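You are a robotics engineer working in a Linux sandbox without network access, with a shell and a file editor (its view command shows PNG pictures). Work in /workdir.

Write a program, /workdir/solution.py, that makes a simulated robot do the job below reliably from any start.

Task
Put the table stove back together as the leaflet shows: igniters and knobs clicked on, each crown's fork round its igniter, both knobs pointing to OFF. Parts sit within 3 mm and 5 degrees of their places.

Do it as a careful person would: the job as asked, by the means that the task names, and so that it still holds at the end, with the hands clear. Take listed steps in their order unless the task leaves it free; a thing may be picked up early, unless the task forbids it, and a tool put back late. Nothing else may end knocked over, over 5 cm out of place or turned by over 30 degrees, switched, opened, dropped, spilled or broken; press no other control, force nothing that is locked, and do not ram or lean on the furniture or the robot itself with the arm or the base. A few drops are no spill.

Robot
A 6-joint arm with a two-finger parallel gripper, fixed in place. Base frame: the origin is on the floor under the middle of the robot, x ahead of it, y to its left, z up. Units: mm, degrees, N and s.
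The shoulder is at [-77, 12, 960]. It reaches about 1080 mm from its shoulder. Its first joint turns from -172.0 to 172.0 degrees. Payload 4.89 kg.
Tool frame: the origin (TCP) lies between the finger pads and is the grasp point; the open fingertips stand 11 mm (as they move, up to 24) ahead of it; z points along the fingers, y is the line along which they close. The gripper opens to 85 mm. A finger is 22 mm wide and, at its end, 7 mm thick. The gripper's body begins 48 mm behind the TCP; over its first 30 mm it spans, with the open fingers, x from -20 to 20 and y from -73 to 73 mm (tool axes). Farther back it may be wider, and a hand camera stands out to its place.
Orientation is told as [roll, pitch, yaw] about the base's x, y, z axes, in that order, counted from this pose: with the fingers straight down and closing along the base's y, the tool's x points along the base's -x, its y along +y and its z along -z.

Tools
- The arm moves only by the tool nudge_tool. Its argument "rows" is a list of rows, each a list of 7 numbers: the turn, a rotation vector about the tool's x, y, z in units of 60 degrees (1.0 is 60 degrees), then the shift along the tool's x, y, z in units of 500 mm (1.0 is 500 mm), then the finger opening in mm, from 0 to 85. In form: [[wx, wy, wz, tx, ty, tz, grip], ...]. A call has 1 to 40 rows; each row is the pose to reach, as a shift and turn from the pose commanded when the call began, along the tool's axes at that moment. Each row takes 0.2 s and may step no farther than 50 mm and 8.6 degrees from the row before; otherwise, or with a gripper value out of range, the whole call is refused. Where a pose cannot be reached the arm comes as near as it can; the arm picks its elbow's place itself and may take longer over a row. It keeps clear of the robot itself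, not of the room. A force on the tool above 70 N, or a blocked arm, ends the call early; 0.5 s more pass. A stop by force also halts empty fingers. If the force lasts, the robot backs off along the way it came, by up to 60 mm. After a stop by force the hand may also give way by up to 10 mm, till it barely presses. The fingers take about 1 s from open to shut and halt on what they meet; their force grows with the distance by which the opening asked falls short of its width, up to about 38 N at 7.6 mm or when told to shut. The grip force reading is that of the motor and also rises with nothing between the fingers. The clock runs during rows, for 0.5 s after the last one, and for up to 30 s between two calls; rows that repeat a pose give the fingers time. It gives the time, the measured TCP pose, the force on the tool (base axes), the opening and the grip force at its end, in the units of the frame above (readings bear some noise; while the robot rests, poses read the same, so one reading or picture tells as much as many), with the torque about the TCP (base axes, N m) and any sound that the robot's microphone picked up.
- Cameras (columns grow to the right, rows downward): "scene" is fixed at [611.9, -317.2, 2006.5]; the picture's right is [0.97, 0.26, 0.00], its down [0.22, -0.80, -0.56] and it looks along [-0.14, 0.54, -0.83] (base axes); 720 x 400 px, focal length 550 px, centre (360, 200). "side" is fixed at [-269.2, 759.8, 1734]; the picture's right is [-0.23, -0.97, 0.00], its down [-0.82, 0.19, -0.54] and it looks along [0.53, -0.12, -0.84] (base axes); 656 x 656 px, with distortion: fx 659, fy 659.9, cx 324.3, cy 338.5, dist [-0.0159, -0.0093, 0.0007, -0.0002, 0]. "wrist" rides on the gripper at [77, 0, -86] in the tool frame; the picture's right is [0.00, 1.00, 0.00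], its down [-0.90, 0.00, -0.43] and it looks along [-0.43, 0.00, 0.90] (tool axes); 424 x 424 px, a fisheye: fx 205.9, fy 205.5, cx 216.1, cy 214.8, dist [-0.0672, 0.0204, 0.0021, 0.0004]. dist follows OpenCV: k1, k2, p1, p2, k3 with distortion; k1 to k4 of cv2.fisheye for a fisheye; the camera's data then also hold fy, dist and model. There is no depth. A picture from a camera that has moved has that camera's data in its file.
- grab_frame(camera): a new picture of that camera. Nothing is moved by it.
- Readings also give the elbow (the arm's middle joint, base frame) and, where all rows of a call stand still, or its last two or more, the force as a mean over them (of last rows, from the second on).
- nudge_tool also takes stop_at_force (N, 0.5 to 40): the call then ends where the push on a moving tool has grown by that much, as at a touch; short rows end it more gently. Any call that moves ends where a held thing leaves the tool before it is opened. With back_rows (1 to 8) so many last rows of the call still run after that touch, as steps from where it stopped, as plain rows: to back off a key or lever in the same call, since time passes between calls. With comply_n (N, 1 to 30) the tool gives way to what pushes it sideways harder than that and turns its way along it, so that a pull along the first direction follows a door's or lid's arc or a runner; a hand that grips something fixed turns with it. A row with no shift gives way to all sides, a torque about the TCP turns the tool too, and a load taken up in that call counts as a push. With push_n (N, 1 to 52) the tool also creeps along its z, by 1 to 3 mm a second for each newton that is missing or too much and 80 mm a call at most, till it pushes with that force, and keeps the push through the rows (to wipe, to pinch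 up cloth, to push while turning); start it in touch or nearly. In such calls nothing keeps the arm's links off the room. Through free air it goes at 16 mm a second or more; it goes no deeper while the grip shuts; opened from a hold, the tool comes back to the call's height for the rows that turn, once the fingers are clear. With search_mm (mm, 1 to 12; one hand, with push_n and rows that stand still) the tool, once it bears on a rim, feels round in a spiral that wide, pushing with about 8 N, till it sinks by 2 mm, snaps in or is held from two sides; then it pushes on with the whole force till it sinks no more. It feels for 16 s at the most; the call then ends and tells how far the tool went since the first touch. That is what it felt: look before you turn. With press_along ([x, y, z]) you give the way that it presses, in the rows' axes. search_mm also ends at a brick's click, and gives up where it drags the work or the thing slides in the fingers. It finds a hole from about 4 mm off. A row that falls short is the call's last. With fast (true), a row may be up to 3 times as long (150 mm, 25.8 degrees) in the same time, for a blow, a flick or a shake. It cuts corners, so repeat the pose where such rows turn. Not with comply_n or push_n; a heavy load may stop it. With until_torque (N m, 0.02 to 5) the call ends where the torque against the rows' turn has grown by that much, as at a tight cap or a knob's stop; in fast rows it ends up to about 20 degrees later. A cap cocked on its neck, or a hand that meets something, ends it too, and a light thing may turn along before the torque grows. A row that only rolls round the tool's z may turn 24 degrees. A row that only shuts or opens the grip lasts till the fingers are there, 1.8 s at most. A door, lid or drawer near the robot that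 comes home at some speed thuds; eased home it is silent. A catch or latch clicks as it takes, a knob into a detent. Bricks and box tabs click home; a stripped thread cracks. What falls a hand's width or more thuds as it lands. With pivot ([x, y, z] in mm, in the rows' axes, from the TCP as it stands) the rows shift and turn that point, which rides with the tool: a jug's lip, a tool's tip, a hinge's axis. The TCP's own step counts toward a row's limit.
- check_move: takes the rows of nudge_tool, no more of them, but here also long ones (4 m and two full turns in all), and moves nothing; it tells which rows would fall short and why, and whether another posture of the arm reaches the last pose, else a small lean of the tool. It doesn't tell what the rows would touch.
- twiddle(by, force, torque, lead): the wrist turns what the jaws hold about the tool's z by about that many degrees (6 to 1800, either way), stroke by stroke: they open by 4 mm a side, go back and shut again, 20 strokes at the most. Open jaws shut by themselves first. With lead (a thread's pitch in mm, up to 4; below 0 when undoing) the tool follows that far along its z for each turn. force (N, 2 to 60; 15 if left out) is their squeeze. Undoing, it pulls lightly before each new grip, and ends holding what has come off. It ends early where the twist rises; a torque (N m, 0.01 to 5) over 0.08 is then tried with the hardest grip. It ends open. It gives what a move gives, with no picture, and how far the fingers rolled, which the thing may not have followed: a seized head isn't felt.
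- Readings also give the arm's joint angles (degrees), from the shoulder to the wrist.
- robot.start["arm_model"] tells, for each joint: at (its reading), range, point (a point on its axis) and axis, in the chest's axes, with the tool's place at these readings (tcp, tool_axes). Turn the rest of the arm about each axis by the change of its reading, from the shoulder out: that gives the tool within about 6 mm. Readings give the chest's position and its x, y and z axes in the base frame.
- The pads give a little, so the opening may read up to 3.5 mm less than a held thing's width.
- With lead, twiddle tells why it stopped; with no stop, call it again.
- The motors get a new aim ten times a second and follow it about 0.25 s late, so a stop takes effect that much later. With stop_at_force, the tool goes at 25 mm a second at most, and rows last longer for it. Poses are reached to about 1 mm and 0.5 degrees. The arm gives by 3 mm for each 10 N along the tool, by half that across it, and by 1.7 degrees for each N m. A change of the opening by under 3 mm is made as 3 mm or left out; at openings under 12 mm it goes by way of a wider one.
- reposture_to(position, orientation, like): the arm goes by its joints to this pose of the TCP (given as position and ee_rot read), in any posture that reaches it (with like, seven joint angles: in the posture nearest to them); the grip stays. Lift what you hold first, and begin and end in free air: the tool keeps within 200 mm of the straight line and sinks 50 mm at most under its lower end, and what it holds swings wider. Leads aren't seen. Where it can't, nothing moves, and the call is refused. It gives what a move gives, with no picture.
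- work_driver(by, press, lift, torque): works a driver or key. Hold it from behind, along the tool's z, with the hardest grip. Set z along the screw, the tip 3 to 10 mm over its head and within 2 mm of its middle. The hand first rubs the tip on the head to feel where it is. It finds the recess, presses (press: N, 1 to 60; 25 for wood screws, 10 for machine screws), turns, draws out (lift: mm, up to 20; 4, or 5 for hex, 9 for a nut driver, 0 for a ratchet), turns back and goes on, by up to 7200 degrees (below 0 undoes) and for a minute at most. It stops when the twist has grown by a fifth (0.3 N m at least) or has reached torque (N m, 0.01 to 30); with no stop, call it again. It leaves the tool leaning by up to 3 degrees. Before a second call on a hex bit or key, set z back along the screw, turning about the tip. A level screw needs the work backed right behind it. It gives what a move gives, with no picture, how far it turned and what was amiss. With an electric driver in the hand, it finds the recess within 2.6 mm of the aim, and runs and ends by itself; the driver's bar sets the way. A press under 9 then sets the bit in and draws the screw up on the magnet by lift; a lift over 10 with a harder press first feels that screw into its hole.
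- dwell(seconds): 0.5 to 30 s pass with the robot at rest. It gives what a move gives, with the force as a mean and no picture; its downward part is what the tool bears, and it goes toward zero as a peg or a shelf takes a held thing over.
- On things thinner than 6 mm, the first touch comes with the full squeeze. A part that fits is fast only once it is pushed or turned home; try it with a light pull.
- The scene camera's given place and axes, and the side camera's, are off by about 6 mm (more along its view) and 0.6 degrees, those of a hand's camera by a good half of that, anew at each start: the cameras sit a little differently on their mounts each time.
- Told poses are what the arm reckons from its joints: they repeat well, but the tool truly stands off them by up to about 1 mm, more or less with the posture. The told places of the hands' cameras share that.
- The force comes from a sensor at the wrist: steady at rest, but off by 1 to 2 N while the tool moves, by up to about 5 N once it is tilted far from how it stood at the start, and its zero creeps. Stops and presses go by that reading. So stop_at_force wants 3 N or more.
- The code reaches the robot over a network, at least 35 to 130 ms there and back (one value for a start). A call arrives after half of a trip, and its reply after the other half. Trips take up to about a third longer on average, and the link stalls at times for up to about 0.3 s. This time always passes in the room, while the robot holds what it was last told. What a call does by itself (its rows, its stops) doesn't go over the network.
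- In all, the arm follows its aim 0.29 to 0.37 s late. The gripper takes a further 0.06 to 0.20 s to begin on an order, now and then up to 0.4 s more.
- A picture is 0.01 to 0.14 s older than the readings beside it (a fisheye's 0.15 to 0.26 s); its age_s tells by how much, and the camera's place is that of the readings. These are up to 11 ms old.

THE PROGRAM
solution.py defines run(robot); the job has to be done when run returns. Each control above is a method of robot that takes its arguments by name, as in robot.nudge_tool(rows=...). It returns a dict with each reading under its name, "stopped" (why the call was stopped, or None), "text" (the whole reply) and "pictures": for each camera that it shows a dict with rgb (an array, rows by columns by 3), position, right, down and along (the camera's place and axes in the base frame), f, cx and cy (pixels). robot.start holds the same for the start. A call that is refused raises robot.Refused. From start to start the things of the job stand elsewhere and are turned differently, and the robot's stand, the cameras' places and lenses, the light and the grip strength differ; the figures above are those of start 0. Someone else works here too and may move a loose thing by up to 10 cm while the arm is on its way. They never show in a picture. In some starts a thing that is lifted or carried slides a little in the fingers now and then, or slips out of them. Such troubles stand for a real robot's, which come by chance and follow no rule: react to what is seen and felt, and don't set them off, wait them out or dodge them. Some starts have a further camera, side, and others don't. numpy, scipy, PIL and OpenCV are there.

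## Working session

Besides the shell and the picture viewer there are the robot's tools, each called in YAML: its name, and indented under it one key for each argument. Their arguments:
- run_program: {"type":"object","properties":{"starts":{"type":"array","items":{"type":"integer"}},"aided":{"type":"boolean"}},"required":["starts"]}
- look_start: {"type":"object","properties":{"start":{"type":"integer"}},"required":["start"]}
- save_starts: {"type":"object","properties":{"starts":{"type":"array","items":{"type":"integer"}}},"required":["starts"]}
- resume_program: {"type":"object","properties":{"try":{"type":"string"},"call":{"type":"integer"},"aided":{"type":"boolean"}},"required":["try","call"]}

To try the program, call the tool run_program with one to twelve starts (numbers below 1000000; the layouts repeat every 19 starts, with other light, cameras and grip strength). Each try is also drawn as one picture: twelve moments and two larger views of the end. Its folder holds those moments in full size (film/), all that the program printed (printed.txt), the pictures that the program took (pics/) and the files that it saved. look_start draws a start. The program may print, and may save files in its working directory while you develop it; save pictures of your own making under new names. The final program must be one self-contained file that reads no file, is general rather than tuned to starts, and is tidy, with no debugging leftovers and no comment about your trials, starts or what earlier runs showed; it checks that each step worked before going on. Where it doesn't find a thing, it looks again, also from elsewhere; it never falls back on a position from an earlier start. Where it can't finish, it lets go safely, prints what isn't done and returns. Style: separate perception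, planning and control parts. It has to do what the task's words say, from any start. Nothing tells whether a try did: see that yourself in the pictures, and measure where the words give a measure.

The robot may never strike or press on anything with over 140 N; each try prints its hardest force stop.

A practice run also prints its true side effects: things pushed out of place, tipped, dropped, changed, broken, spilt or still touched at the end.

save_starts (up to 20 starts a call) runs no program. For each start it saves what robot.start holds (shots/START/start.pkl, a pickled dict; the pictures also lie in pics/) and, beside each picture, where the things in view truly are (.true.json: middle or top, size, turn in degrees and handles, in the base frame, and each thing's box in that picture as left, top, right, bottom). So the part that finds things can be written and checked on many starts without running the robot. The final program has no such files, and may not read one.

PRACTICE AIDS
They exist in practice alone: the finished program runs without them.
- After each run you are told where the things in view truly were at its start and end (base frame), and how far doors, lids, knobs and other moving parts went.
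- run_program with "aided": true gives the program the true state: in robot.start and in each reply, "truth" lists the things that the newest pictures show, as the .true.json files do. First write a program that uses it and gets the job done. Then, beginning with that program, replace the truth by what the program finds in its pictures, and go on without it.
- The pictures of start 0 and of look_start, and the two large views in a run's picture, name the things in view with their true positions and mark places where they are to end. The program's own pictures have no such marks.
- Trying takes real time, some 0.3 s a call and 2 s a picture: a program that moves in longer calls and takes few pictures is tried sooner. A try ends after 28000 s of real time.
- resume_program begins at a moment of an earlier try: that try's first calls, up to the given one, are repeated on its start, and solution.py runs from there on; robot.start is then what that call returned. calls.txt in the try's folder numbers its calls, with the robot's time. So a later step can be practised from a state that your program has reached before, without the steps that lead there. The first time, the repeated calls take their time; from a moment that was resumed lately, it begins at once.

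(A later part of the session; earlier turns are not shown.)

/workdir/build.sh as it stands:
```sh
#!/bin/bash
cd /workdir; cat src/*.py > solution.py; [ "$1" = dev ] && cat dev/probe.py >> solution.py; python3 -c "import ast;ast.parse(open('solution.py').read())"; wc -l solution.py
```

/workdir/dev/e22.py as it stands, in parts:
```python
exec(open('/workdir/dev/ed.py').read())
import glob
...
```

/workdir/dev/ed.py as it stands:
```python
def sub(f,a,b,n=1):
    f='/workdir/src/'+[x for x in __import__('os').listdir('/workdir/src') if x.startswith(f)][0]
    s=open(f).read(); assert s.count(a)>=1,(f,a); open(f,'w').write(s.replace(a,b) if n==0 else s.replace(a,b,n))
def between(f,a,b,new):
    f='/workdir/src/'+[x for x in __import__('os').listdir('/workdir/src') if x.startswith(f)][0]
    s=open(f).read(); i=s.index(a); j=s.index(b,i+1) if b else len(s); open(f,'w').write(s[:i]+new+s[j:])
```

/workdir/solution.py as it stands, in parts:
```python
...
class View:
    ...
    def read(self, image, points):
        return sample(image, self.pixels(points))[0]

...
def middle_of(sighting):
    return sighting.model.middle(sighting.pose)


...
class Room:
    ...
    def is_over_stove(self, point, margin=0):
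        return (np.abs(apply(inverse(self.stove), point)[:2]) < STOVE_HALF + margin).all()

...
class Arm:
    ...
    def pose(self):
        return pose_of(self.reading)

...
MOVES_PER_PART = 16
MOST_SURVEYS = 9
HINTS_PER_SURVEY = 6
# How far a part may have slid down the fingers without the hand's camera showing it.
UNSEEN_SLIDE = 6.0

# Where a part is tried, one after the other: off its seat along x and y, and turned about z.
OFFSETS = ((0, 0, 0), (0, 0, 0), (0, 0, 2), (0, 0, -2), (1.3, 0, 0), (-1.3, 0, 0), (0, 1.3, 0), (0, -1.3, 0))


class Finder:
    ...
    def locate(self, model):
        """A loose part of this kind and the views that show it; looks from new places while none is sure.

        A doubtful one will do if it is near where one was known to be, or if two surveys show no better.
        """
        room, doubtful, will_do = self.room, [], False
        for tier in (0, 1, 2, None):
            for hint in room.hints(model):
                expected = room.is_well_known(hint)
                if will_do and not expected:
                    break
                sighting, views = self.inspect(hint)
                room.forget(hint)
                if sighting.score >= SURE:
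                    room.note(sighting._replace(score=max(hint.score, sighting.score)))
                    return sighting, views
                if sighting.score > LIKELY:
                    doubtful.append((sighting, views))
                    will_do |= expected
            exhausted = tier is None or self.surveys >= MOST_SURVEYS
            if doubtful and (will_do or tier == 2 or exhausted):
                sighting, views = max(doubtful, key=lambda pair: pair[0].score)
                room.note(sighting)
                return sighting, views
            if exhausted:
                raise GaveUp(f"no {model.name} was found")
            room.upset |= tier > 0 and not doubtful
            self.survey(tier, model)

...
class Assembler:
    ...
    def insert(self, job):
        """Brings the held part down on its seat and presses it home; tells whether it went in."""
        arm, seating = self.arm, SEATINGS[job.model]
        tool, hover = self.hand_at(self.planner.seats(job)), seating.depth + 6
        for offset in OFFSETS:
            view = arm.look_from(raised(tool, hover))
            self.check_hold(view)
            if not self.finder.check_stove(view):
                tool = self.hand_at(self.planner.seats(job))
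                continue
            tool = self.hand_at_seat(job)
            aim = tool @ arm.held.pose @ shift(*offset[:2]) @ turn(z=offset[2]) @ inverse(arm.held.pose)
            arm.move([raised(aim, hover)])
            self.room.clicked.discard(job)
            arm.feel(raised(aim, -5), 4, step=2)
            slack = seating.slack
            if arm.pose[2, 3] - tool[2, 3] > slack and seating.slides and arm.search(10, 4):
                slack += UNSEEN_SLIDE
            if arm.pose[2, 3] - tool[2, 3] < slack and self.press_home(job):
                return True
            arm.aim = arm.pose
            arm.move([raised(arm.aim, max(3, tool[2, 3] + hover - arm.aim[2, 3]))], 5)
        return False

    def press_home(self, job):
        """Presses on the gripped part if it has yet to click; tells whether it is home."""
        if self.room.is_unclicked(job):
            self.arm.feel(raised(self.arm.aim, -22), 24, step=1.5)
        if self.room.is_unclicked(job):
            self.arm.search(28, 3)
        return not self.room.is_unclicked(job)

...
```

```bash
cd /workdir && cat src/40_planning.py src/50_arm.py
```

```text
# ======================================================================================
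# Planning
# ======================================================================================

FINGERS_DOWN = np.diag([-1.0, 1.0, -1.0, 1.0])
FULL_OPENING = 85
SHORTEST_STRETCH, LONGEST_STRETCH = 175.0, 806.0
CLEARANCE = 25.0
COST_OF_TOUCH = 25.0
SPARE_SPOTS = ((0, -82), (0, -100), (0, 95))
MAT_OBSTACLES = mat_solids(margin=2.5)

Grasp = namedtuple("Grasp", "tool width opening cost")
Goal = namedtuple("Goal", "pose cost")
Plan = namedtuple("Plan", "grasp goals seats cost")

# How an upright part is gripped: its width between the pads; the places for the pads' middle, which
# close along y; how low they go on it, and how much lower with the hand leaning fully; how far the
# hand may lean; by how much the fingers open beyond the width, best first; how much it is disliked.
Grip = namedtuple("Grip", "width places low sink lean margins cost", defaults=(0, 35, (16, 9), 0))

# How a part goes on: how far above its seat it first can meet something; how far above it may stop
# and be in; whether it may be slid about under pressure to find its way, which a crown's fork forbids.
Seating = namedtuple("Seating", "depth slack slides", defaults=(True,))


def either_way(places):
    return [place @ flip for place in places for flip in spins(180)]


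FORK_IN_VIEW = [turn(z=angle) for angle in (75, 90, 105)]
GRIPS = {
    IGNITER: [Grip(10.8, spins(15), 14)],
    RING: [Grip(5.5, either_way(spin @ shift(0, 61, 5) @ turn(x=-14) for spin in spins(15)), 0, 0, 12, (9,))],
    TUBE: [Grip(24, spins(15), 14)],
    SUPPORT: [Grip(6, either_way(spin @ shift(x=48) for spin in spins(90)), 46, 9)],
    KNOB: [Grip(12, either_way([turn(z=90)]), 14, 0.5), Grip(38, spins(15), 4, 1, cost=6)],
    **{crown: [Grip(2 * burner.crown_radius, FORK_IN_VIEW, 6), Grip(2 * burner.crown_radius, spins(15), 6, cost=3)]
       for crown, burner in zip(CROWNS, BURNERS)},
    **{cap: [Grip(2 * burner.crown_radius, spins(15), 7, 2.5)] for cap, burner in zip(CAPS, BURNERS)},
}
SEATINGS = {IGNITER: Seating(8, 9.5), RING: Seating(34, 3), TUBE: Seating(12, 7), SUPPORT: Seating(12, 3),
            KNOB: Seating(11, 4), **dict.fromkeys(CROWNS, Seating(15, 7, False)), **dict.fromkeys(CAPS, Seating(6, 7))}


def backed(tool, distance):
    """The hand drawn back, as nearly upward as its pads can slide along what they enclose."""
    return shift(*(distance * unit(UP - tool[2, 1] * tool[:3, 1]))) @ tool


def over(tool, level, points):
    """The pose raised so that none of the tool's points is below the level."""
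    return raised(tool, max(0, level - apply(tool, points)[:, 2].min()))


def pinch(place, lean, low, width, inset=None):
    """The hand at a place, leaning about its closing line.

    The pads' lowest corner is at the height low, and reaches past the place by inset.
    """
    inset = max(3.0, 11 * (1 - abs(lean) / 35)) if inset is None else inset
    side = 1 if lean >= 0 else -1
    return (place @ shift(side * inset, 0, low) @ FINGERS_DOWN @ turn(y=lean)
            @ shift(side * 11, 0, -tip_length(width)))


def upright_grasps(model):
    shares = (-1, -0.72, -0.46, -0.23, 0, 0.23, 0.46, 0.72, 1)
    return [Grasp(pinch(place, share * grip.lean, grip.low - grip.sink * abs(share), grip.width), grip.width,
                  round(grip.width) + margin, grip.cost + 1.5 * rank + (2.3 * share) ** 2)
            for grip in GRIPS[model] for place, share in product(grip.places, shares)
            for rank, margin in enumerate(grip.margins)]


def top_grasp(model):
    """The grasp on the very top of a fitted part, from the front, which clears what is fitted round it."""
    width = GRIPS[model][0].width
    return Grasp(pinch(turn(z=90), 0, model.height - 3.5, width, inset=4.5), width, round(width) + 10, 0)


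def waist_frames(sighting):
    """Level frames in the middle of a toppled part's round body, with y across it and x to its top."""
    body, pose = sighting.model.solids[0], sighting.pose
    waist = shift(*apply(pose, [0, 0, (body.low + body.high) / 2]))
    return [waist @ spin for spin in ([turn(z=heading(pose[:3, 2]))] if tilt_of(pose) < 160 else spins(15))]


def toppled_grasp(sighting, place, width, margin, lean, roll=0, inset=None):
    """The grasp at a place in a toppled part, as deep as the floor under it allows, or None."""
    height = min(sighting.model.solids[0].radius, place[2, 3] - sighting.model.lowest(sighting.pose))
    dip = min(9, height - 1 - ((width + margin) / 2 + 7) * abs(np.sin(np.radians(roll))))
    tool = inverse(sighting.pose) @ pinch(place @ turn(x=roll), lean, -dip, width, inset)
    return Grasp(tool, width, round(width + margin), (roll / 6) ** 2 + 0.3 * max(0, 12 - margin)) if dip > 0 else None


def carrying_grasps(sighting):
    """Grasps from above on a toppled part: across its waist or, less gladly, off it, askew or from end to end."""
    model, grasps = sighting.model, []
    waists, width = waist_frames(sighting), 2 * model.solids[0].radius
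    ways = [(waist, width, (12, 7), 0) for waist in waists]
    if abs(tilt_of(sighting.pose) - 90) < 25:
        middle = shift(*(middle_of(sighting) - waists[0][:3, 3])) @ waists[0]
        ways += [(middle @ turn(z=90), model.hull[:, 2].max(), (16, 11), 10)]
    if model in (IGNITER, TUBE) and is_lying(sighting.pose):
        ways += [(shift(*along * sighting.pose[:3, 2]) @ waists[0] @ turn(z=skew), width, (12,) if skew else (12, 7),
                  (along / 4) ** 2 + (skew / 8) ** 2) for along, skew in product((0, 7, -7), (0, 20, -20))][1:]
    for (place, width, margins, cost), flip in product(ways, spins(180)):
        for lean, roll, margin in product((0, 12, -12, 25, -25, 38, -38), (0, 7, -7, 14, -14), margins):
            grasp = toppled_grasp(sighting, place @ flip, width, margin, lean, roll)
            grasps += [grasp._replace(cost=grasp.cost + cost + (lean / 25) ** 2)] if grasp else []
    return grasps


def righting_grasps(sighting, place):
    """Grasps from beyond a toppled part's top end, with which it can be turned toward upright."""
    body = sighting.model.solids[0]
    inset = min(6.5, (body.high - body.low) / 2)
    grasps = [toppled_grasp(sighting, place, 2 * body.radius, 12, lean, inset=inset) for lean in (50, 55, 45, 35, 25)]
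    return [grasp for grasp in grasps if grasp]


class Planner:
    """Works out where the hand can go in the room, and how it best takes and places a part."""

    def __init__(self, room):
        self.room = room

    # ---- Reach and clearance

    def posture(self, tool):
        """How far the arm is stretched, and how far its wrist is turned from having the camera inward."""
        wrist = tool[:3, 3] - 242 * tool[:3, 2] - self.room.shoulder
        plane = np.arctan2(wrist[1], wrist[0]) - np.arcsin(min(1, 134 / np.hypot(*wrist[:2])))
        normal = np.array([-np.sin(plane), np.cos(plane), 0])
        outward = unit(np.cross(tool[:3, 2], normal))
        return np.linalg.norm(wrist - 134 * normal - 100 * outward), heading(-outward @ tool[:3, :2])

    def within_reach(self, tool):
        inward = unit((self.room.shoulder - tool[:3, 3]) * [1, 1, 0])
        for _ in range(200):
            stretch = self.posture(tool)[0]
            if SHORTEST_STRETCH <= stretch <= LONGEST_STRETCH:
                break
            tool = shift(*(np.copysign(2, stretch - SHORTEST_STRETCH) * inward)) @ tool
        return tool

    def awkwardness(self, tool):
        stretch, roll = self.posture(tool)
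        shortest, longest = sorted([stretch, self.posture(backed(tool, 35))[0]])
        if shortest < SHORTEST_STRETCH or longest > LONGEST_STRETCH or abs(roll) > 165:
            return np.inf
        strain = ramp(shortest, SHORTEST_STRETCH + 30, SHORTEST_STRETCH) + ramp(longest, 785, LONGEST_STRETCH)
        return strain + (roll / 130) ** 2 + (angle_between(tool[:3, 2], -UP) / 30) ** 2

    def gaps(self, tool, opening, things):
        """The distances from the hand to the stove's body and to each solid of the things near it."""
        gaps = [distance_to(STOVE.solids[:1], apply(inverse(self.room.stove) @ tool, hand_points(opening))).min()]
        for model, pose in things:
            if np.linalg.norm((pose - tool)[:2, 3]) < model.radius + 200:
                distances = distance_to(hand_solids(opening), apply(inverse(tool) @ pose, model.hull))
                gaps += list(np.minimum.reduceat(distances, model.starts))
        return gaps

    def crowding(self, tool, opening, things):
        """Nought where the hand is well clear of everything, above 20 where it touches something."""
        room, points, gaps = self.room, apply(tool, hand_points(opening)), self.gaps(tool, opening, things)
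        heights = points[:, 2] - room.table
        if room.mats is None:
            on_mat = 3 * ramp(heights.min(), MAT_HEIGHT + 0.5, MAT_HEIGHT - 1)
        else:
            on_mat = 20 * ramp(distance_to(MAT_OBSTACLES, apply(inverse(room.mats), points)).min(), 0, -3)
        return (sum(2 * ramp(gap, 8, 0) ** 2 + 20 * ramp(gap, 0, -1.5) - min(gap, 0) for gap in gaps)
                + on_mat + 20 * ramp(heights.min(), 0.3, -1)
                + 20 * ramp(heights[hand_points(opening)[:, 2] < -45].min(), MAT_HEIGHT + 50, MAT_HEIGHT) ** 2)

    # ---- Taking and placing

    def placing(self, hold, goals, things, limit=np.inf):
        """The hand's pose that best brings a held part to one of the goals (or None), and its cost."""
        tools, best = [goal.pose @ inverse(hold.pose) for goal in goals], None
        costs = [goal.cost + self.awkwardness(tool) for goal, tool in zip(goals, tools)]
        for index in np.argsort(costs):
            if costs[index] >= limit:
                break
            total = costs[index] + self.crowding(tools[index], round(hold.width) + 7, things)
            if total < limit:
                best, limit = tools[index], total
        return best, limit

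    def taking(self, sighting, grasp):
        """The cost of a grasp but for what is in the way; it rises where a like one has failed."""
        tool = sighting.pose @ grasp.tool
        repeats = sum(ramp(abs(tool[:3, 1] @ missed[:3, 1]), 0.7, 1) * (2 + 4 * ramp(gap(tool, missed)[1], 30, 0))
                      for missed in self.room.missed_grasps(sighting))
        return grasp.cost + self.awkwardness(tool) + repeats

    def transfer(self, sighting, grasps, goals, seats=False):
        """The best way to take a part with one of the grasps to one of the goals."""
        best, others = Plan(None, goals, seats, np.inf), self.room.things(but=sighting)
        costs = [self.taking(sighting, grasp) for grasp in grasps]
        holds = [Hold(sighting.model, inverse(grasp.tool), grasp.width) for grasp in grasps]
        least = min([10] + [self.placing(holds[index], goals, others, 10)[1] for index in np.argsort(costs)[:6]]) - 1
        for index in np.argsort(costs):
            grasp, cost = grasps[index], costs[index]
            if cost + least >= best.cost:
                break
            cost += self.crowding(sighting.pose @ grasp.tool, grasp.opening, others + [sighting[:2]])
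            if cost + least < best.cost:
                tool, more = self.placing(holds[index], goals, others, best.cost - cost)
                if tool is not None:
                    best = Plan(grasp, goals, seats, cost + more)
        return best

    def seats(self, job):
        return [Goal(self.room.seat(job).pose @ spin, 0) for spin in spins(job.model.symmetry or 15)]

    def spare_goals(self, sighting, poses):
        """Goals at the free spots of the stove's top for a part turned as in (pose, cost) pairs."""
        model, goals = sighting.model, []
        others = [apply(pose, other.hull) for other, pose in self.room.things(but=sighting)[1:]]
        for rank, spot in enumerate(apply(self.room.stove, [(x, y, 0) for x, y in SPARE_SPOTS])):
            if all(np.linalg.norm(points - spot, axis=1).min() > model.radius + 3 for points in others):
                goals += [Goal(model.resting_at(pose, spot), cost + 2 * rank) for pose, cost in poses]
        return goals

    def stands(self, sighting):
        return self.spare_goals(sighting, [(self.room.stove @ spin, 0) for spin in spins(15)])

    def beds(self, sighting, pose=None):
        """Goals where a toppled part lies across the arm, so that the hand can lean to both its ends."""
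        azimuth = self.room.azimuth(apply(self.room.stove, [*SPARE_SPOTS[0], 0]))
        level = sighting.model.settled(sighting.pose if pose is None else pose, 0)
        ahead = heading(level[:3, 2 if is_lying(level) else 1])
        angles = (90, -90) if is_lying(level) else range(0, 360, 30)
        return self.spare_goals(sighting, [(turn(z=azimuth + angle - ahead) @ level, 0) for angle in angles])

    def righting(self, sighting):
        """The best way to stand a toppled part up, or so far up that it falls on its foot when let go.

        A slim part that stands on its head is laid down.
        """
        model, stove, plans = sighting.model, self.room.stove, []
        for place in waist_frames(sighting):
            pose = inverse(place) @ sighting.pose
            upright = turn(y=-np.degrees(np.arctan2(pose[0, 2], pose[2, 2]))) @ pose
            poses = [(stove @ spin @ upright, 0) for spin in spins(15)]
            if model.height < 2 * model.radius:
                poses += [(stove @ spin @ turn(z=yaw) @ turn(y=tilt) @ upright, tilt / 10) for spin in spins(180)
                          for yaw in (0, 15, -15, 30, -30) for tilt in (15, 30, 45, 60, 70, 78)]
            goals = self.spare_goals(sighting, poses)
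            if model is IGNITER and not is_lying(sighting.pose):
                goals = self.beds(sighting, turn(y=90) @ upright)
            plans.append(self.transfer(sighting, righting_grasps(sighting, place), goals))
        return min(plans, key=lambda plan: plan.cost)

    def shows_both_ends(self, igniter):
        """Whether a lying igniter is on the stove where it can be stood up, whichever its top end is."""
        ways = (igniter, igniter._replace(pose=IGNITER.end_for_end(igniter.pose)))
        return (is_lying(igniter.pose) and self.room.is_over_stove(middle_of(igniter))
                and all(self.righting(way).cost < COST_OF_TOUCH for way in ways))

    def plan(self, job, sighting):
        """The next move of a part: to its seat if that can be, or else to a better pose on the stove."""
        model = job.model
        if model.is_large or tilt_of(sighting.pose) < 45:
            plan = self.transfer(sighting, upright_grasps(model), self.seats(job), True)
            if model.is_large or plan.cost < COST_OF_TOUCH:
                return plan
            detour = self.transfer(sighting, upright_grasps(model), self.stands(sighting))
            return detour if detour.cost < plan.cost - 10 else plan
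        if model is not IGNITER or not is_lying(sighting.pose) or self.shows_both_ends(sighting):
            plan = self.righting(sighting)
            if plan.cost < COST_OF_TOUCH:
                return plan
        return self.transfer(sighting, carrying_grasps(sighting), self.beds(sighting))

    def aside(self, job, sighting):
        """Where a held part can be put aside as it is."""
        if job.model.is_large:
            return self.seats(job)
        return self.stands(sighting) if tilt_of(sighting.pose) < 45 else self.beds(sighting)

    # ---- Where to look from

    def viewpoint(self, target, distance, roll):
        """The hand pointing at the target from above, leaning outward no more than its reach demands."""
        for lean in range(0, 60, 3):
            tool = (shift(*target) @ turn(z=self.room.azimuth(target)) @ turn(y=-lean) @ turn(z=roll)
                    @ FINGERS_DOWN @ shift(z=-distance))
            if self.posture(tool)[0] < LONGEST_STRETCH - 10:
                break
        return self.within_reach(self.lowered(tool))

    def lowered(self, tool):
        """The pose as near to its height as the open hand can safely come down from above."""
        lowest, clear = (over(tool, level + 15, hand_points(FULL_OPENING))
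                         for level in (self.room.top, self.ceiling(tool, tool)))
        while clear[2, 3] > lowest[2, 3] + 1:
            lower = raised(clear, max(-15, (lowest - clear)[2, 3]))
            if min(self.gaps(self.within_reach(lower), FULL_OPENING, self.room.things())) < CLEARANCE:
                break
            clear = lower
        return clear

    def close_viewpoints(self, hint, distance):
        """Two poses that show a part from different sides, without the stove in the way."""
        target = middle_of(hint) + UP * hint.model.height / 2
        points = apply(inverse(self.room.stove) @ raised(hint.pose, 2), hint.model.hull)

        def hidden_share(tool):
            eye = (inverse(self.room.stove) @ tool @ NOMINAL_MOUNT)[:3, 3]
            return blocked(STOVE.solids[:1], points, unit(eye - points)).mean()

        pairs = [[self.viewpoint(target, distance, wrap(middle + side)) for side in (-60, 60)]
                 for middle in (0, 45, -45, 90, -90, 180)]
        pairs = [pair for pair in pairs if all(abs(self.posture(tool)[1]) < 165 for tool in pair)]
        return min(pairs, key=lambda pair: round(4 * max(map(hidden_share, pair))))

    def wide_viewpoints(self, hint):
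        return [self.viewpoint(middle_of(hint), 140, roll) for roll in (-120, 0, 120)]

    @staticmethod
    def end_viewpoints(sighting):
        """Poses from which the camera sees one end of a lying cylinder each."""
        return [shift(*middle_of(sighting)) @ turn(z=heading(sighting.pose[:3, 2]) + angle) @ turn(y=-20)
                @ FINGERS_DOWN @ shift(z=-50) for angle in (0, 180)]

    def stove_viewpoint(self, place):
        return self.within_reach(shift(*place) @ turn(z=self.room.azimuth(place)) @ shift(50, 0, 240) @ FINGERS_DOWN)

    def calibration_viewpoints(self):
        views = [((20, 0, 130), 0, 0), ((-10, -50, 80), 70, 0), ((-10, 50, 80), -70, 0),
                 ((0, -70, 70), 0, 25), ((0, 70, 70), 0, -25), ((20, 0, 60), 0, 0)]
        return [self.within_reach(self.room.row_frame() @ shift(*place) @ turn(z=yaw) @ FINGERS_DOWN @ turn(x=roll))
                for place, yaw, roll in views]

    def survey_viewpoints(self, tier):
        """Poses from which to look for parts; each tier looks from other places."""
        places = [[(60, y, 230) for y in (-420, -220, 0, 220, 420)],
                  [(x, y, 150) for x, sign in ((-20, -1), (150, 1)) for y in sign * np.arange(-480, 481, 160)],
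                  [(x, y, 210) for x, sign in ((-110, -1), (110, 1)) for y in sign * np.arange(-540, 541, 180)]]
        return [self.within_reach(self.room.row_frame() @ shift(*place) @ FINGERS_DOWN) for place in places[tier]]

    # ---- Ways

    def ceiling(self, start, end):
        """The height of the highest thing near the level way between two poses."""
        if self.room.stove is None:
            return self.room.top + 150
        points = np.vstack([apply(pose, model.hull) for model, pose in self.room.things()])
        offsets, way = points[:, :2] - start[:2, 3], (end - start)[:2, 3]
        along = np.clip(offsets @ way / (way @ way + 1e-6), 0, 1)
        near = np.linalg.norm(offsets - along[:, None] * way, axis=1) < 160
        return max(points[near, 2].max(initial=0), self.room.top)

    def waypoints(self, start, end, step):
        """Poses on the straight way to end; the wrist turns the way that keeps it off its stop."""
        yaws = []
        for pose in (start, end):
            rough = self.room.azimuth(pose[:3, 3]) - 12 + self.posture(pose)[1]
            yaws.append(rough + wrap(heading(pose[:3, 1]) - 90 - rough))
        leans = [turn(z=-yaw) @ shift(*-pose[:3, 3]) @ pose for yaw, pose in zip(yaws, (start, end))]
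        angle = abs(yaws[1] - yaws[0]) + gap(*leans)[1]
        way = end[:3, 3] - start[:3, 3]
        count = int(np.ceil(max(np.linalg.norm(way) / step, angle / 7.5, 1)))
        return [shift(*(start[:3, 3] + share * way)) @ turn(z=yaws[0] + share * (yaws[1] - yaws[0]))
                @ blend(*leans, share) for share in np.arange(1, count + 1) / count]

    def route(self, start, end, points):
        """Poses that lead over everything from above start to above end, for a tool with these points."""
        level = self.ceiling(start, end) + CLEARANCE
        start, end = (over(pose, level, points) for pose in (start, end))
        return [self.within_reach(over(pose, level, points)) for pose in [start] + self.waypoints(start, end, 40)]


# ======================================================================================
# Control: the arm
# ======================================================================================


class Setback(Exception):
    """A step did not work, and may be tried again."""


class Slip(Setback):
    """The held part has left the hand."""

    def __init__(self, model, point):
        super().__init__(f"the {model.name} has slipped out of the fingers")
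        self.model, self.point = model, point


class GaveUp(Exception):
    """The job can't be taken further."""


def pose_of(reading):
    pose = shift(*reading["position"])
    pose[:3, :3] = Rotation.from_euler("xyz", reading["ee_rot"], degrees=True).as_matrix()
    return pose @ FINGERS_DOWN


class Arm:
    """Moves the hand, keeps track of what it was told and what it holds, and passes on what is heard."""

    def __init__(self, robot, planner, room):
        self.robot, self.planner, self.room, self.reading = robot, planner, room, robot.start
        self.aim, self.opening, self.mount = self.pose, FULL_OPENING, NOMINAL_MOUNT
        self.held = None

    @property
    def pose(self):
        return pose_of(self.reading)

    @property
    def width(self):
        return self.reading["grip_width"]

    @property
    def carried(self):
        return Sighting(self.held.model, self.pose @ self.held.pose, PLACED)

    def listen(self, reply):
        for sound in re.findall(r"snap|pop", reply["text"].partition("heard")[2]):
            self.room.note_sound(sound, self.pose[:3, 3])

    def send(self, poses, **options):
        """One call of the robot; tells whether the hand got through."""
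        steps = [untwist(inverse(self.aim) @ pose) for pose in poses]
        rows = [[float(value) for value in (*step[3:] / 60, *step[:3] / 500, self.opening)] for step in steps]
        self.reading = self.robot.nudge_tool(rows=rows, **options)
        distance, angle = gap(self.pose, poses[-1])
        through = not self.reading["stopped"] and "push_n" not in options and distance < 6 and angle < 3
        self.aim = poses[-1] if through else self.pose
        self.listen(self.reading)
        if self.held and (self.width < max(1, self.held.width - 5) or "left the tool" in str(self.reading["stopped"])):
            model, place, self.held = self.held.model, middle_of(self.carried), None
            raise Slip(model, place)
        return through

    def move(self, goals, step=45, rest=0, **options):
        """Goes through the goals on straight lines; tells whether it got there."""
        poses = [self.aim]
        for goal in goals:
            poses += self.planner.waypoints(poses[-1], goal, step)
        poses = poses[1:] + poses[-1:] * rest
        return all(self.send(poses[first:first + 22], **options) for first in range(0, len(poses), 22))

    def feel(self, goal, force, step=3, rest=0):
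        """Goes to the goal unless the push on the hand grows by force; tells whether it got there."""
        return self.move([goal], step, rest, stop_at_force=force)

    def travel(self, goal):
        """Up, over everything and down to the goal, where the hand comes to rest."""
        points = hand_points(round(max(self.opening, self.width)))
        if self.held:
            points = np.vstack([points, apply(self.held.pose, self.held.model.hull)])
        route = self.planner.route(self.aim, goal, points)
        descends = gap(route[-1], goal)[0] > 1
        arrived = ((gap(self.aim, route[0])[0] < 1 or self.move(route[:1], 25))
                   and self.move(route[1:], rest=0 if descends else 2)
                   and (not descends or self.feel(goal, 8, step=5, rest=2)))
        if not arrived:
            self.move([self.planner.within_reach(raised(self.aim, 30))], 10)
            raise Setback("the hand has met something on its way")

    def grip(self, opening):
        self.aim, self.opening = self.pose, min(opening, FULL_OPENING)
        self.send([self.aim] * 2)

    def let_go(self, opening):
        self.held = None
        self.grip(opening)

    def search(self, force, width):
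        """Presses downward and feels round for a way in; tells whether it has felt one."""
        self.send([self.aim] * 2, push_n=force, search_mm=width, press_along=[float(v) for v in -self.aim[2, :3]])
        return "sank" in str(self.reading["stopped"])

    def look(self):
        self.aim = self.pose
        reply = self.robot.grab_frame(camera="wrist")
        self.listen(reply)
        return View(reply["pictures"]["wrist"], self.pose, self.width, self.mount)

    def look_from(self, pose):
        self.travel(pose)
        return self.look()

    def look_from_all(self, poses):
        """Views from those of the poses that can be reached."""
        views = []
        for pose in poses:
            with suppress(Setback):
                views.append(self.look_from(pose))
        return views
```

```bash
cd /workdir && python3 - <<'EOF'
exec(open('/workdir/dev/ed.py').read())
sub('60','''            if arm.pose[2, 3] - tool[2, 3] < slack and self.press_home(job):
                return True
''','''            x, y, height = (arm.pose - tool)[:3, 3]
            if height < slack and np.hypot(x, y) < MOST_STRAY and self.press_home(job):
                return True
''')
sub('60','''UNSEEN_SLIDE = 6.0
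''','''UNSEEN_SLIDE = 6.0

# How far to the side of its aim the hand may end with a part that has gone in.
MOST_STRAY = 6.5
''')
sub('60','MOST_SURVEYS = 9','MOST_SURVEYS = 12')
sub('60','''                    will_do |= expected
''','''                    will_do |= expected or (model.is_large and not room.is_over_stove(middle_of(sighting)))
''')
sub('60','''        A doubtful one will do if it is near where one was known to be, or if two surveys show no better.
''','''        A doubtful one will do if it is near where one was known to be, if it is a large one that is
        off the stove, or if two surveys show no better.
''')
EOF
./build.sh dev && awk 'length>120' solution.py | head; python3 -m pyflakes solution.py 2>/dev/null | head; cat dev/odd.sh; cat dev/probe.py
```

```text
2170 solution.py
TRUE = {'large crown': 'large burner crown', 'small crown': 'small burner crown', 'large cap': 'large burner cap', 'small cap': 'small burner cap', 'knob': 'stove knob'}
        extra = [l for l in r['text'].split('\n') if l and not l.startswith(('chest', 'elbow', 'joint', 't:', 'force', 'mean force', 'position', 'ee_rot', 'moment', 'grip_width', 'finger_force'))]
        if extra: say('   call', {a: b for a, b in k.items() if a not in ('rows', 'press_along')}, loc(np.array(r['position'])), 'F', r['force'], 'w', r['grip_width'], ' | '.join(extra).replace("; the commanded pose now lies on the row's line, as far along as the tool got", '').replace('the force on the tool changed by as much as was asked', 'F')[:260])
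        ST['n'] += 1; r = s.r.grab_frame(**k); ST['truth'] = r.get('truth', []); ST['pic'] = r['pictures'][k['camera']]; 'heard' in r['text'] and say('GRAB', r['text'][-200:]); return r
    v.index = len(REC['views']); REC['views'].append(dict(picture=ST['pic'], tool=v.tool, width=self.width, truth=ST['truth'], call=ST['n']))
    a = ST['asm']; REC['events'].append(dict(kind=kind, stove=a.room.stove, mount=a.arm.mount, mats=a.room.mats, leaflet=a.room.leaflet, upset=a.room.upset, others=[pk(x) for x in a.room.loose], jobs=[j.name for j in a.room.fitted], fitted=len(a.room.fitted), call=ST['n'], last=len(REC['views']) - 1, **k))
hook(Finder, 'find_stove', lambda s, r, p: say('stove', untwist(s.room.stove), 'mount', untwist(inverse(NOMINAL_MOUNT) @ s.arm.mount)))
hook(Finder, "survey", lambda s, r, p, tier, *a, **k: (say('survey', tier, len(s.room.loose), 'mats', s.room.mats is not None, 'leaflet', s.room.leaflet is not None), ev('survey', loose=[pk(x) for x in s.room.loose])))
hook(Finder, 'examine', lambda s, r, p, hint, views: (say('examine', [v.index for v in views], f'hint {hint.score:.2f}', versus(r) if r.score > .15 else f'NONE {loc(middle_of(hint))}', f'{time.process_time() - p:.0f}s'), ev('examine', hint=pk(hint), views=[v.index for v in views], result=pk(r))), lambda *a: time.process_time())
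hook(Finder, 'right_way_round', lambda s, r, p, g, views: (say('ends', versus(r)), ev('ends', sighting=pk(g), result=pk(r))))
#!/bin/bash
for d in /workdir/runs/$1_start*; do echo "## $(basename $d)"; grep -E "PRINT|push_n|NOT SEATED|NONE|pop|thud|NO PLAN|survey [12]|stovefit False|inserted False|Trace|\{\}|'stop_at_force': 8|cost [2-9][0-9]\." $d/log.txt | grep -v "is assembled" | cut -c1-${2:-210}; done


# ---------------------------------------------------------------- dev probe
import pickle, time, traceback
np.set_printoptions(precision=1, suppress=True, linewidth=220)
LOG = open('log.txt', 'w'); REC = {'views': [], 'events': []}; ST = {'n': 0, 'truth': [], 'asm': None}
TRUE = {'large crown': 'large burner crown', 'small crown': 'small burner crown', 'large cap': 'large burner cap', 'small cap': 'small burner cap', 'knob': 'stove knob'}
def say(*a): print(f"[{ST['n']} t{ST['asm'].arm.reading['t']:.0f}]", *a, file=LOG, flush=True)
def loc(p):
    S = ST['asm'].room.stove
    return np.round(p if S is None else apply(inverse(S), p), 1)
def versus(s):
    M = s.model; c = apply(s.pose, (M.hull.min(0) * [1, 1, 0] + M.hull.max(0)) / 2)
    T = [t for t in ST['truth'] if t['name'] == TRUE.get(M.name, M.name)]
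    out = f"{M.name} at {loc(c)} tilt {tilt_of(s.pose):.0f} score {s.score:.2f}"
    if T:
        t = min(T, key=lambda t: np.linalg.norm(c - t['centre'])); out += f" ERR {c - t['centre']} truetilt {t['tilt']}"
        if M.symmetry: out += f" dyaw {wrap(heading(s.pose[:3, 0]) - t['yaw'], M.symmetry):.1f}"
        if is_lying(s.pose): out += f" axisdot {(np.array(t['centre']) - c) @ s.pose[:3, 2]:.1f}"
    return out
def hook(cls, name, after=None, before=None):
    old = getattr(cls, name)
    def new(self, *a, **k):
        pre = before(self, *a, **k) if before else None
        r = old(self, *a, **k)
        if after: after(self, r, pre, *a, **k)
        return r
    setattr(cls, name, new)
class Spy:
    def __init__(s, r): s.r = r; s.start = r.start; s.Refused = r.Refused
    def nudge_tool(s, **k):
        ST['n'] += 1; r = s.r.nudge_tool(**k)
        extra = [l for l in r['text'].split('\n') if l and not l.startswith(('chest', 'elbow', 'joint', 't:', 'force', 'mean force', 'position', 'ee_rot', 'moment', 'grip_width', 'finger_force'))]
        if extra: say('   call', {a: b for a, b in k.items() if a not in ('rows', 'press_along')}, loc(np.array(r['position'])), 'F', r['force'], 'w', r['grip_width'], ' | '.join(extra).replace("; the commanded pose now lies on the row's line, as far along as the tool got", '').replace('the force on the tool changed by as much as was asked', 'F')[:260])
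        return r
    def grab_frame(s, **k):
        ST['n'] += 1; r = s.r.grab_frame(**k); ST['truth'] = r.get('truth', []); ST['pic'] = r['pictures'][k['camera']]; 'heard' in r['text'] and say('GRAB', r['text'][-200:]); return r
def _look(self, v, pre):
    v.index = len(REC['views']); REC['views'].append(dict(picture=ST['pic'], tool=v.tool, width=self.width, truth=ST['truth'], call=ST['n']))
hook(Arm, 'look', _look)
def ev(kind, **k):
    a = ST['asm']; REC['events'].append(dict(kind=kind, stove=a.room.stove, mount=a.arm.mount, mats=a.room.mats, leaflet=a.room.leaflet, upset=a.room.upset, others=[pk(x) for x in a.room.loose], jobs=[j.name for j in a.room.fitted], fitted=len(a.room.fitted), call=ST['n'], last=len(REC['views']) - 1, **k))
pk = lambda s: s and (s.model.name, s.pose, s[2])
hook(Finder, 'find_stove', lambda s, r, p: say('stove', untwist(s.room.stove), 'mount', untwist(inverse(NOMINAL_MOUNT) @ s.arm.mount)))
hook(Finder, "survey", lambda s, r, p, tier, *a, **k: (say('survey', tier, len(s.room.loose), 'mats', s.room.mats is not None, 'leaflet', s.room.leaflet is not None), ev('survey', loose=[pk(x) for x in s.room.loose])))
hook(Finder, 'examine', lambda s, r, p, hint, views: (say('examine', [v.index for v in views], f'hint {hint.score:.2f}', versus(r) if r.score > .15 else f'NONE {loc(middle_of(hint))}', f'{time.process_time() - p:.0f}s'), ev('examine', hint=pk(hint), views=[v.index for v in views], result=pk(r))), lambda *a: time.process_time())
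hook(Finder, 'right_way_round', lambda s, r, p, g, views: (say('ends', versus(r)), ev('ends', sighting=pk(g), result=pk(r))))
def _plan(s, r, p, job, g):
    if r.grasp is None: return say('NO PLAN')
    T = g.pose @ r.grasp.tool; say(f"plan seats={r.seats} cost {r.cost:.1f} graspcost {r.grasp.cost:.1f} open {r.grasp.opening} lean {angle_between(T[:3, 2], -UP):.0f} posture {np.array(s.posture(T))} took {time.process_time() - p:.1f}")
hook(Planner, 'plan', _plan, lambda *a: time.process_time())
hook(Assembler, 'pick', lambda s, r, p, g, grasp, views: (say('picked', s.arm.width), ev('pick', sighting=pk(g), held=pk(s.arm.held))))
def _hold(s, r, p, v):
    d = inverse(v.tool) @ v.tool @ s.arm.held.pose; m = s.arm.held.model
    say('hold', v.index, 'moved', m.middle(d) - m.middle(p), Rotation.from_matrix(d[:3, :3] @ p[:3, :3].T).as_rotvec(degrees=True), versus(Sighting(m, v.tool @ d, 1))); ev('hold', before=p, held=pk(s.arm.held))
hook(Assembler, 'check_hold', _hold, lambda s, v: s.arm.held.pose)
hook(Finder, 'check_stove', lambda s, r, p, v: (not r or gap(p, s.room.stove)[0] > .8) and say('stovefit', r, untwist(inverse(p) @ s.room.stove)), lambda s, v: s.room.stove)
hook(Assembler, 'insert', lambda s, r, p, job: say('inserted', r, untwist(inverse(s.room.stove @ job.seat) @ s.arm.pose @ s.arm.held.pose)[:3]))
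hook(Assembler, 'put_down', lambda s, r, p, goals: say('put down', versus(s.room.loose[-1])))
hook(Assembler, 'fit_part', None, lambda s, job: say('=====', job.name))
hook(Assembler, 'check_seat', lambda s, r, p, job: (say('SEATED' if r else 'NOT SEATED', versus(ST['polished'])), ev('seat', ok=r, result=pk(ST['polished']))))
hook(Inspection, 'on_seat', lambda s, r, p, job: ST.update(polished=r))
hook(Assembler, '__init__', lambda s, r, p, robot: ST.update(asm=s))
_sd = socket_darkness
def socket_darkness(pose, view):
    r = _sd(pose, view); say(f'darkness {r:.2f}'); return r
_print = print
def print(*a, **k):
    if 'file' not in k: say('PRINT', *a)
    _print(*a, **k)
_run = run
def run(robot):
    try: _run(Spy(robot))
    except Exception: say(traceback.format_exc()); _print(traceback.format_exc()[-600:])
    finally:
        pickle.dump(REC, open('rec.pkl', 'wb'))
```

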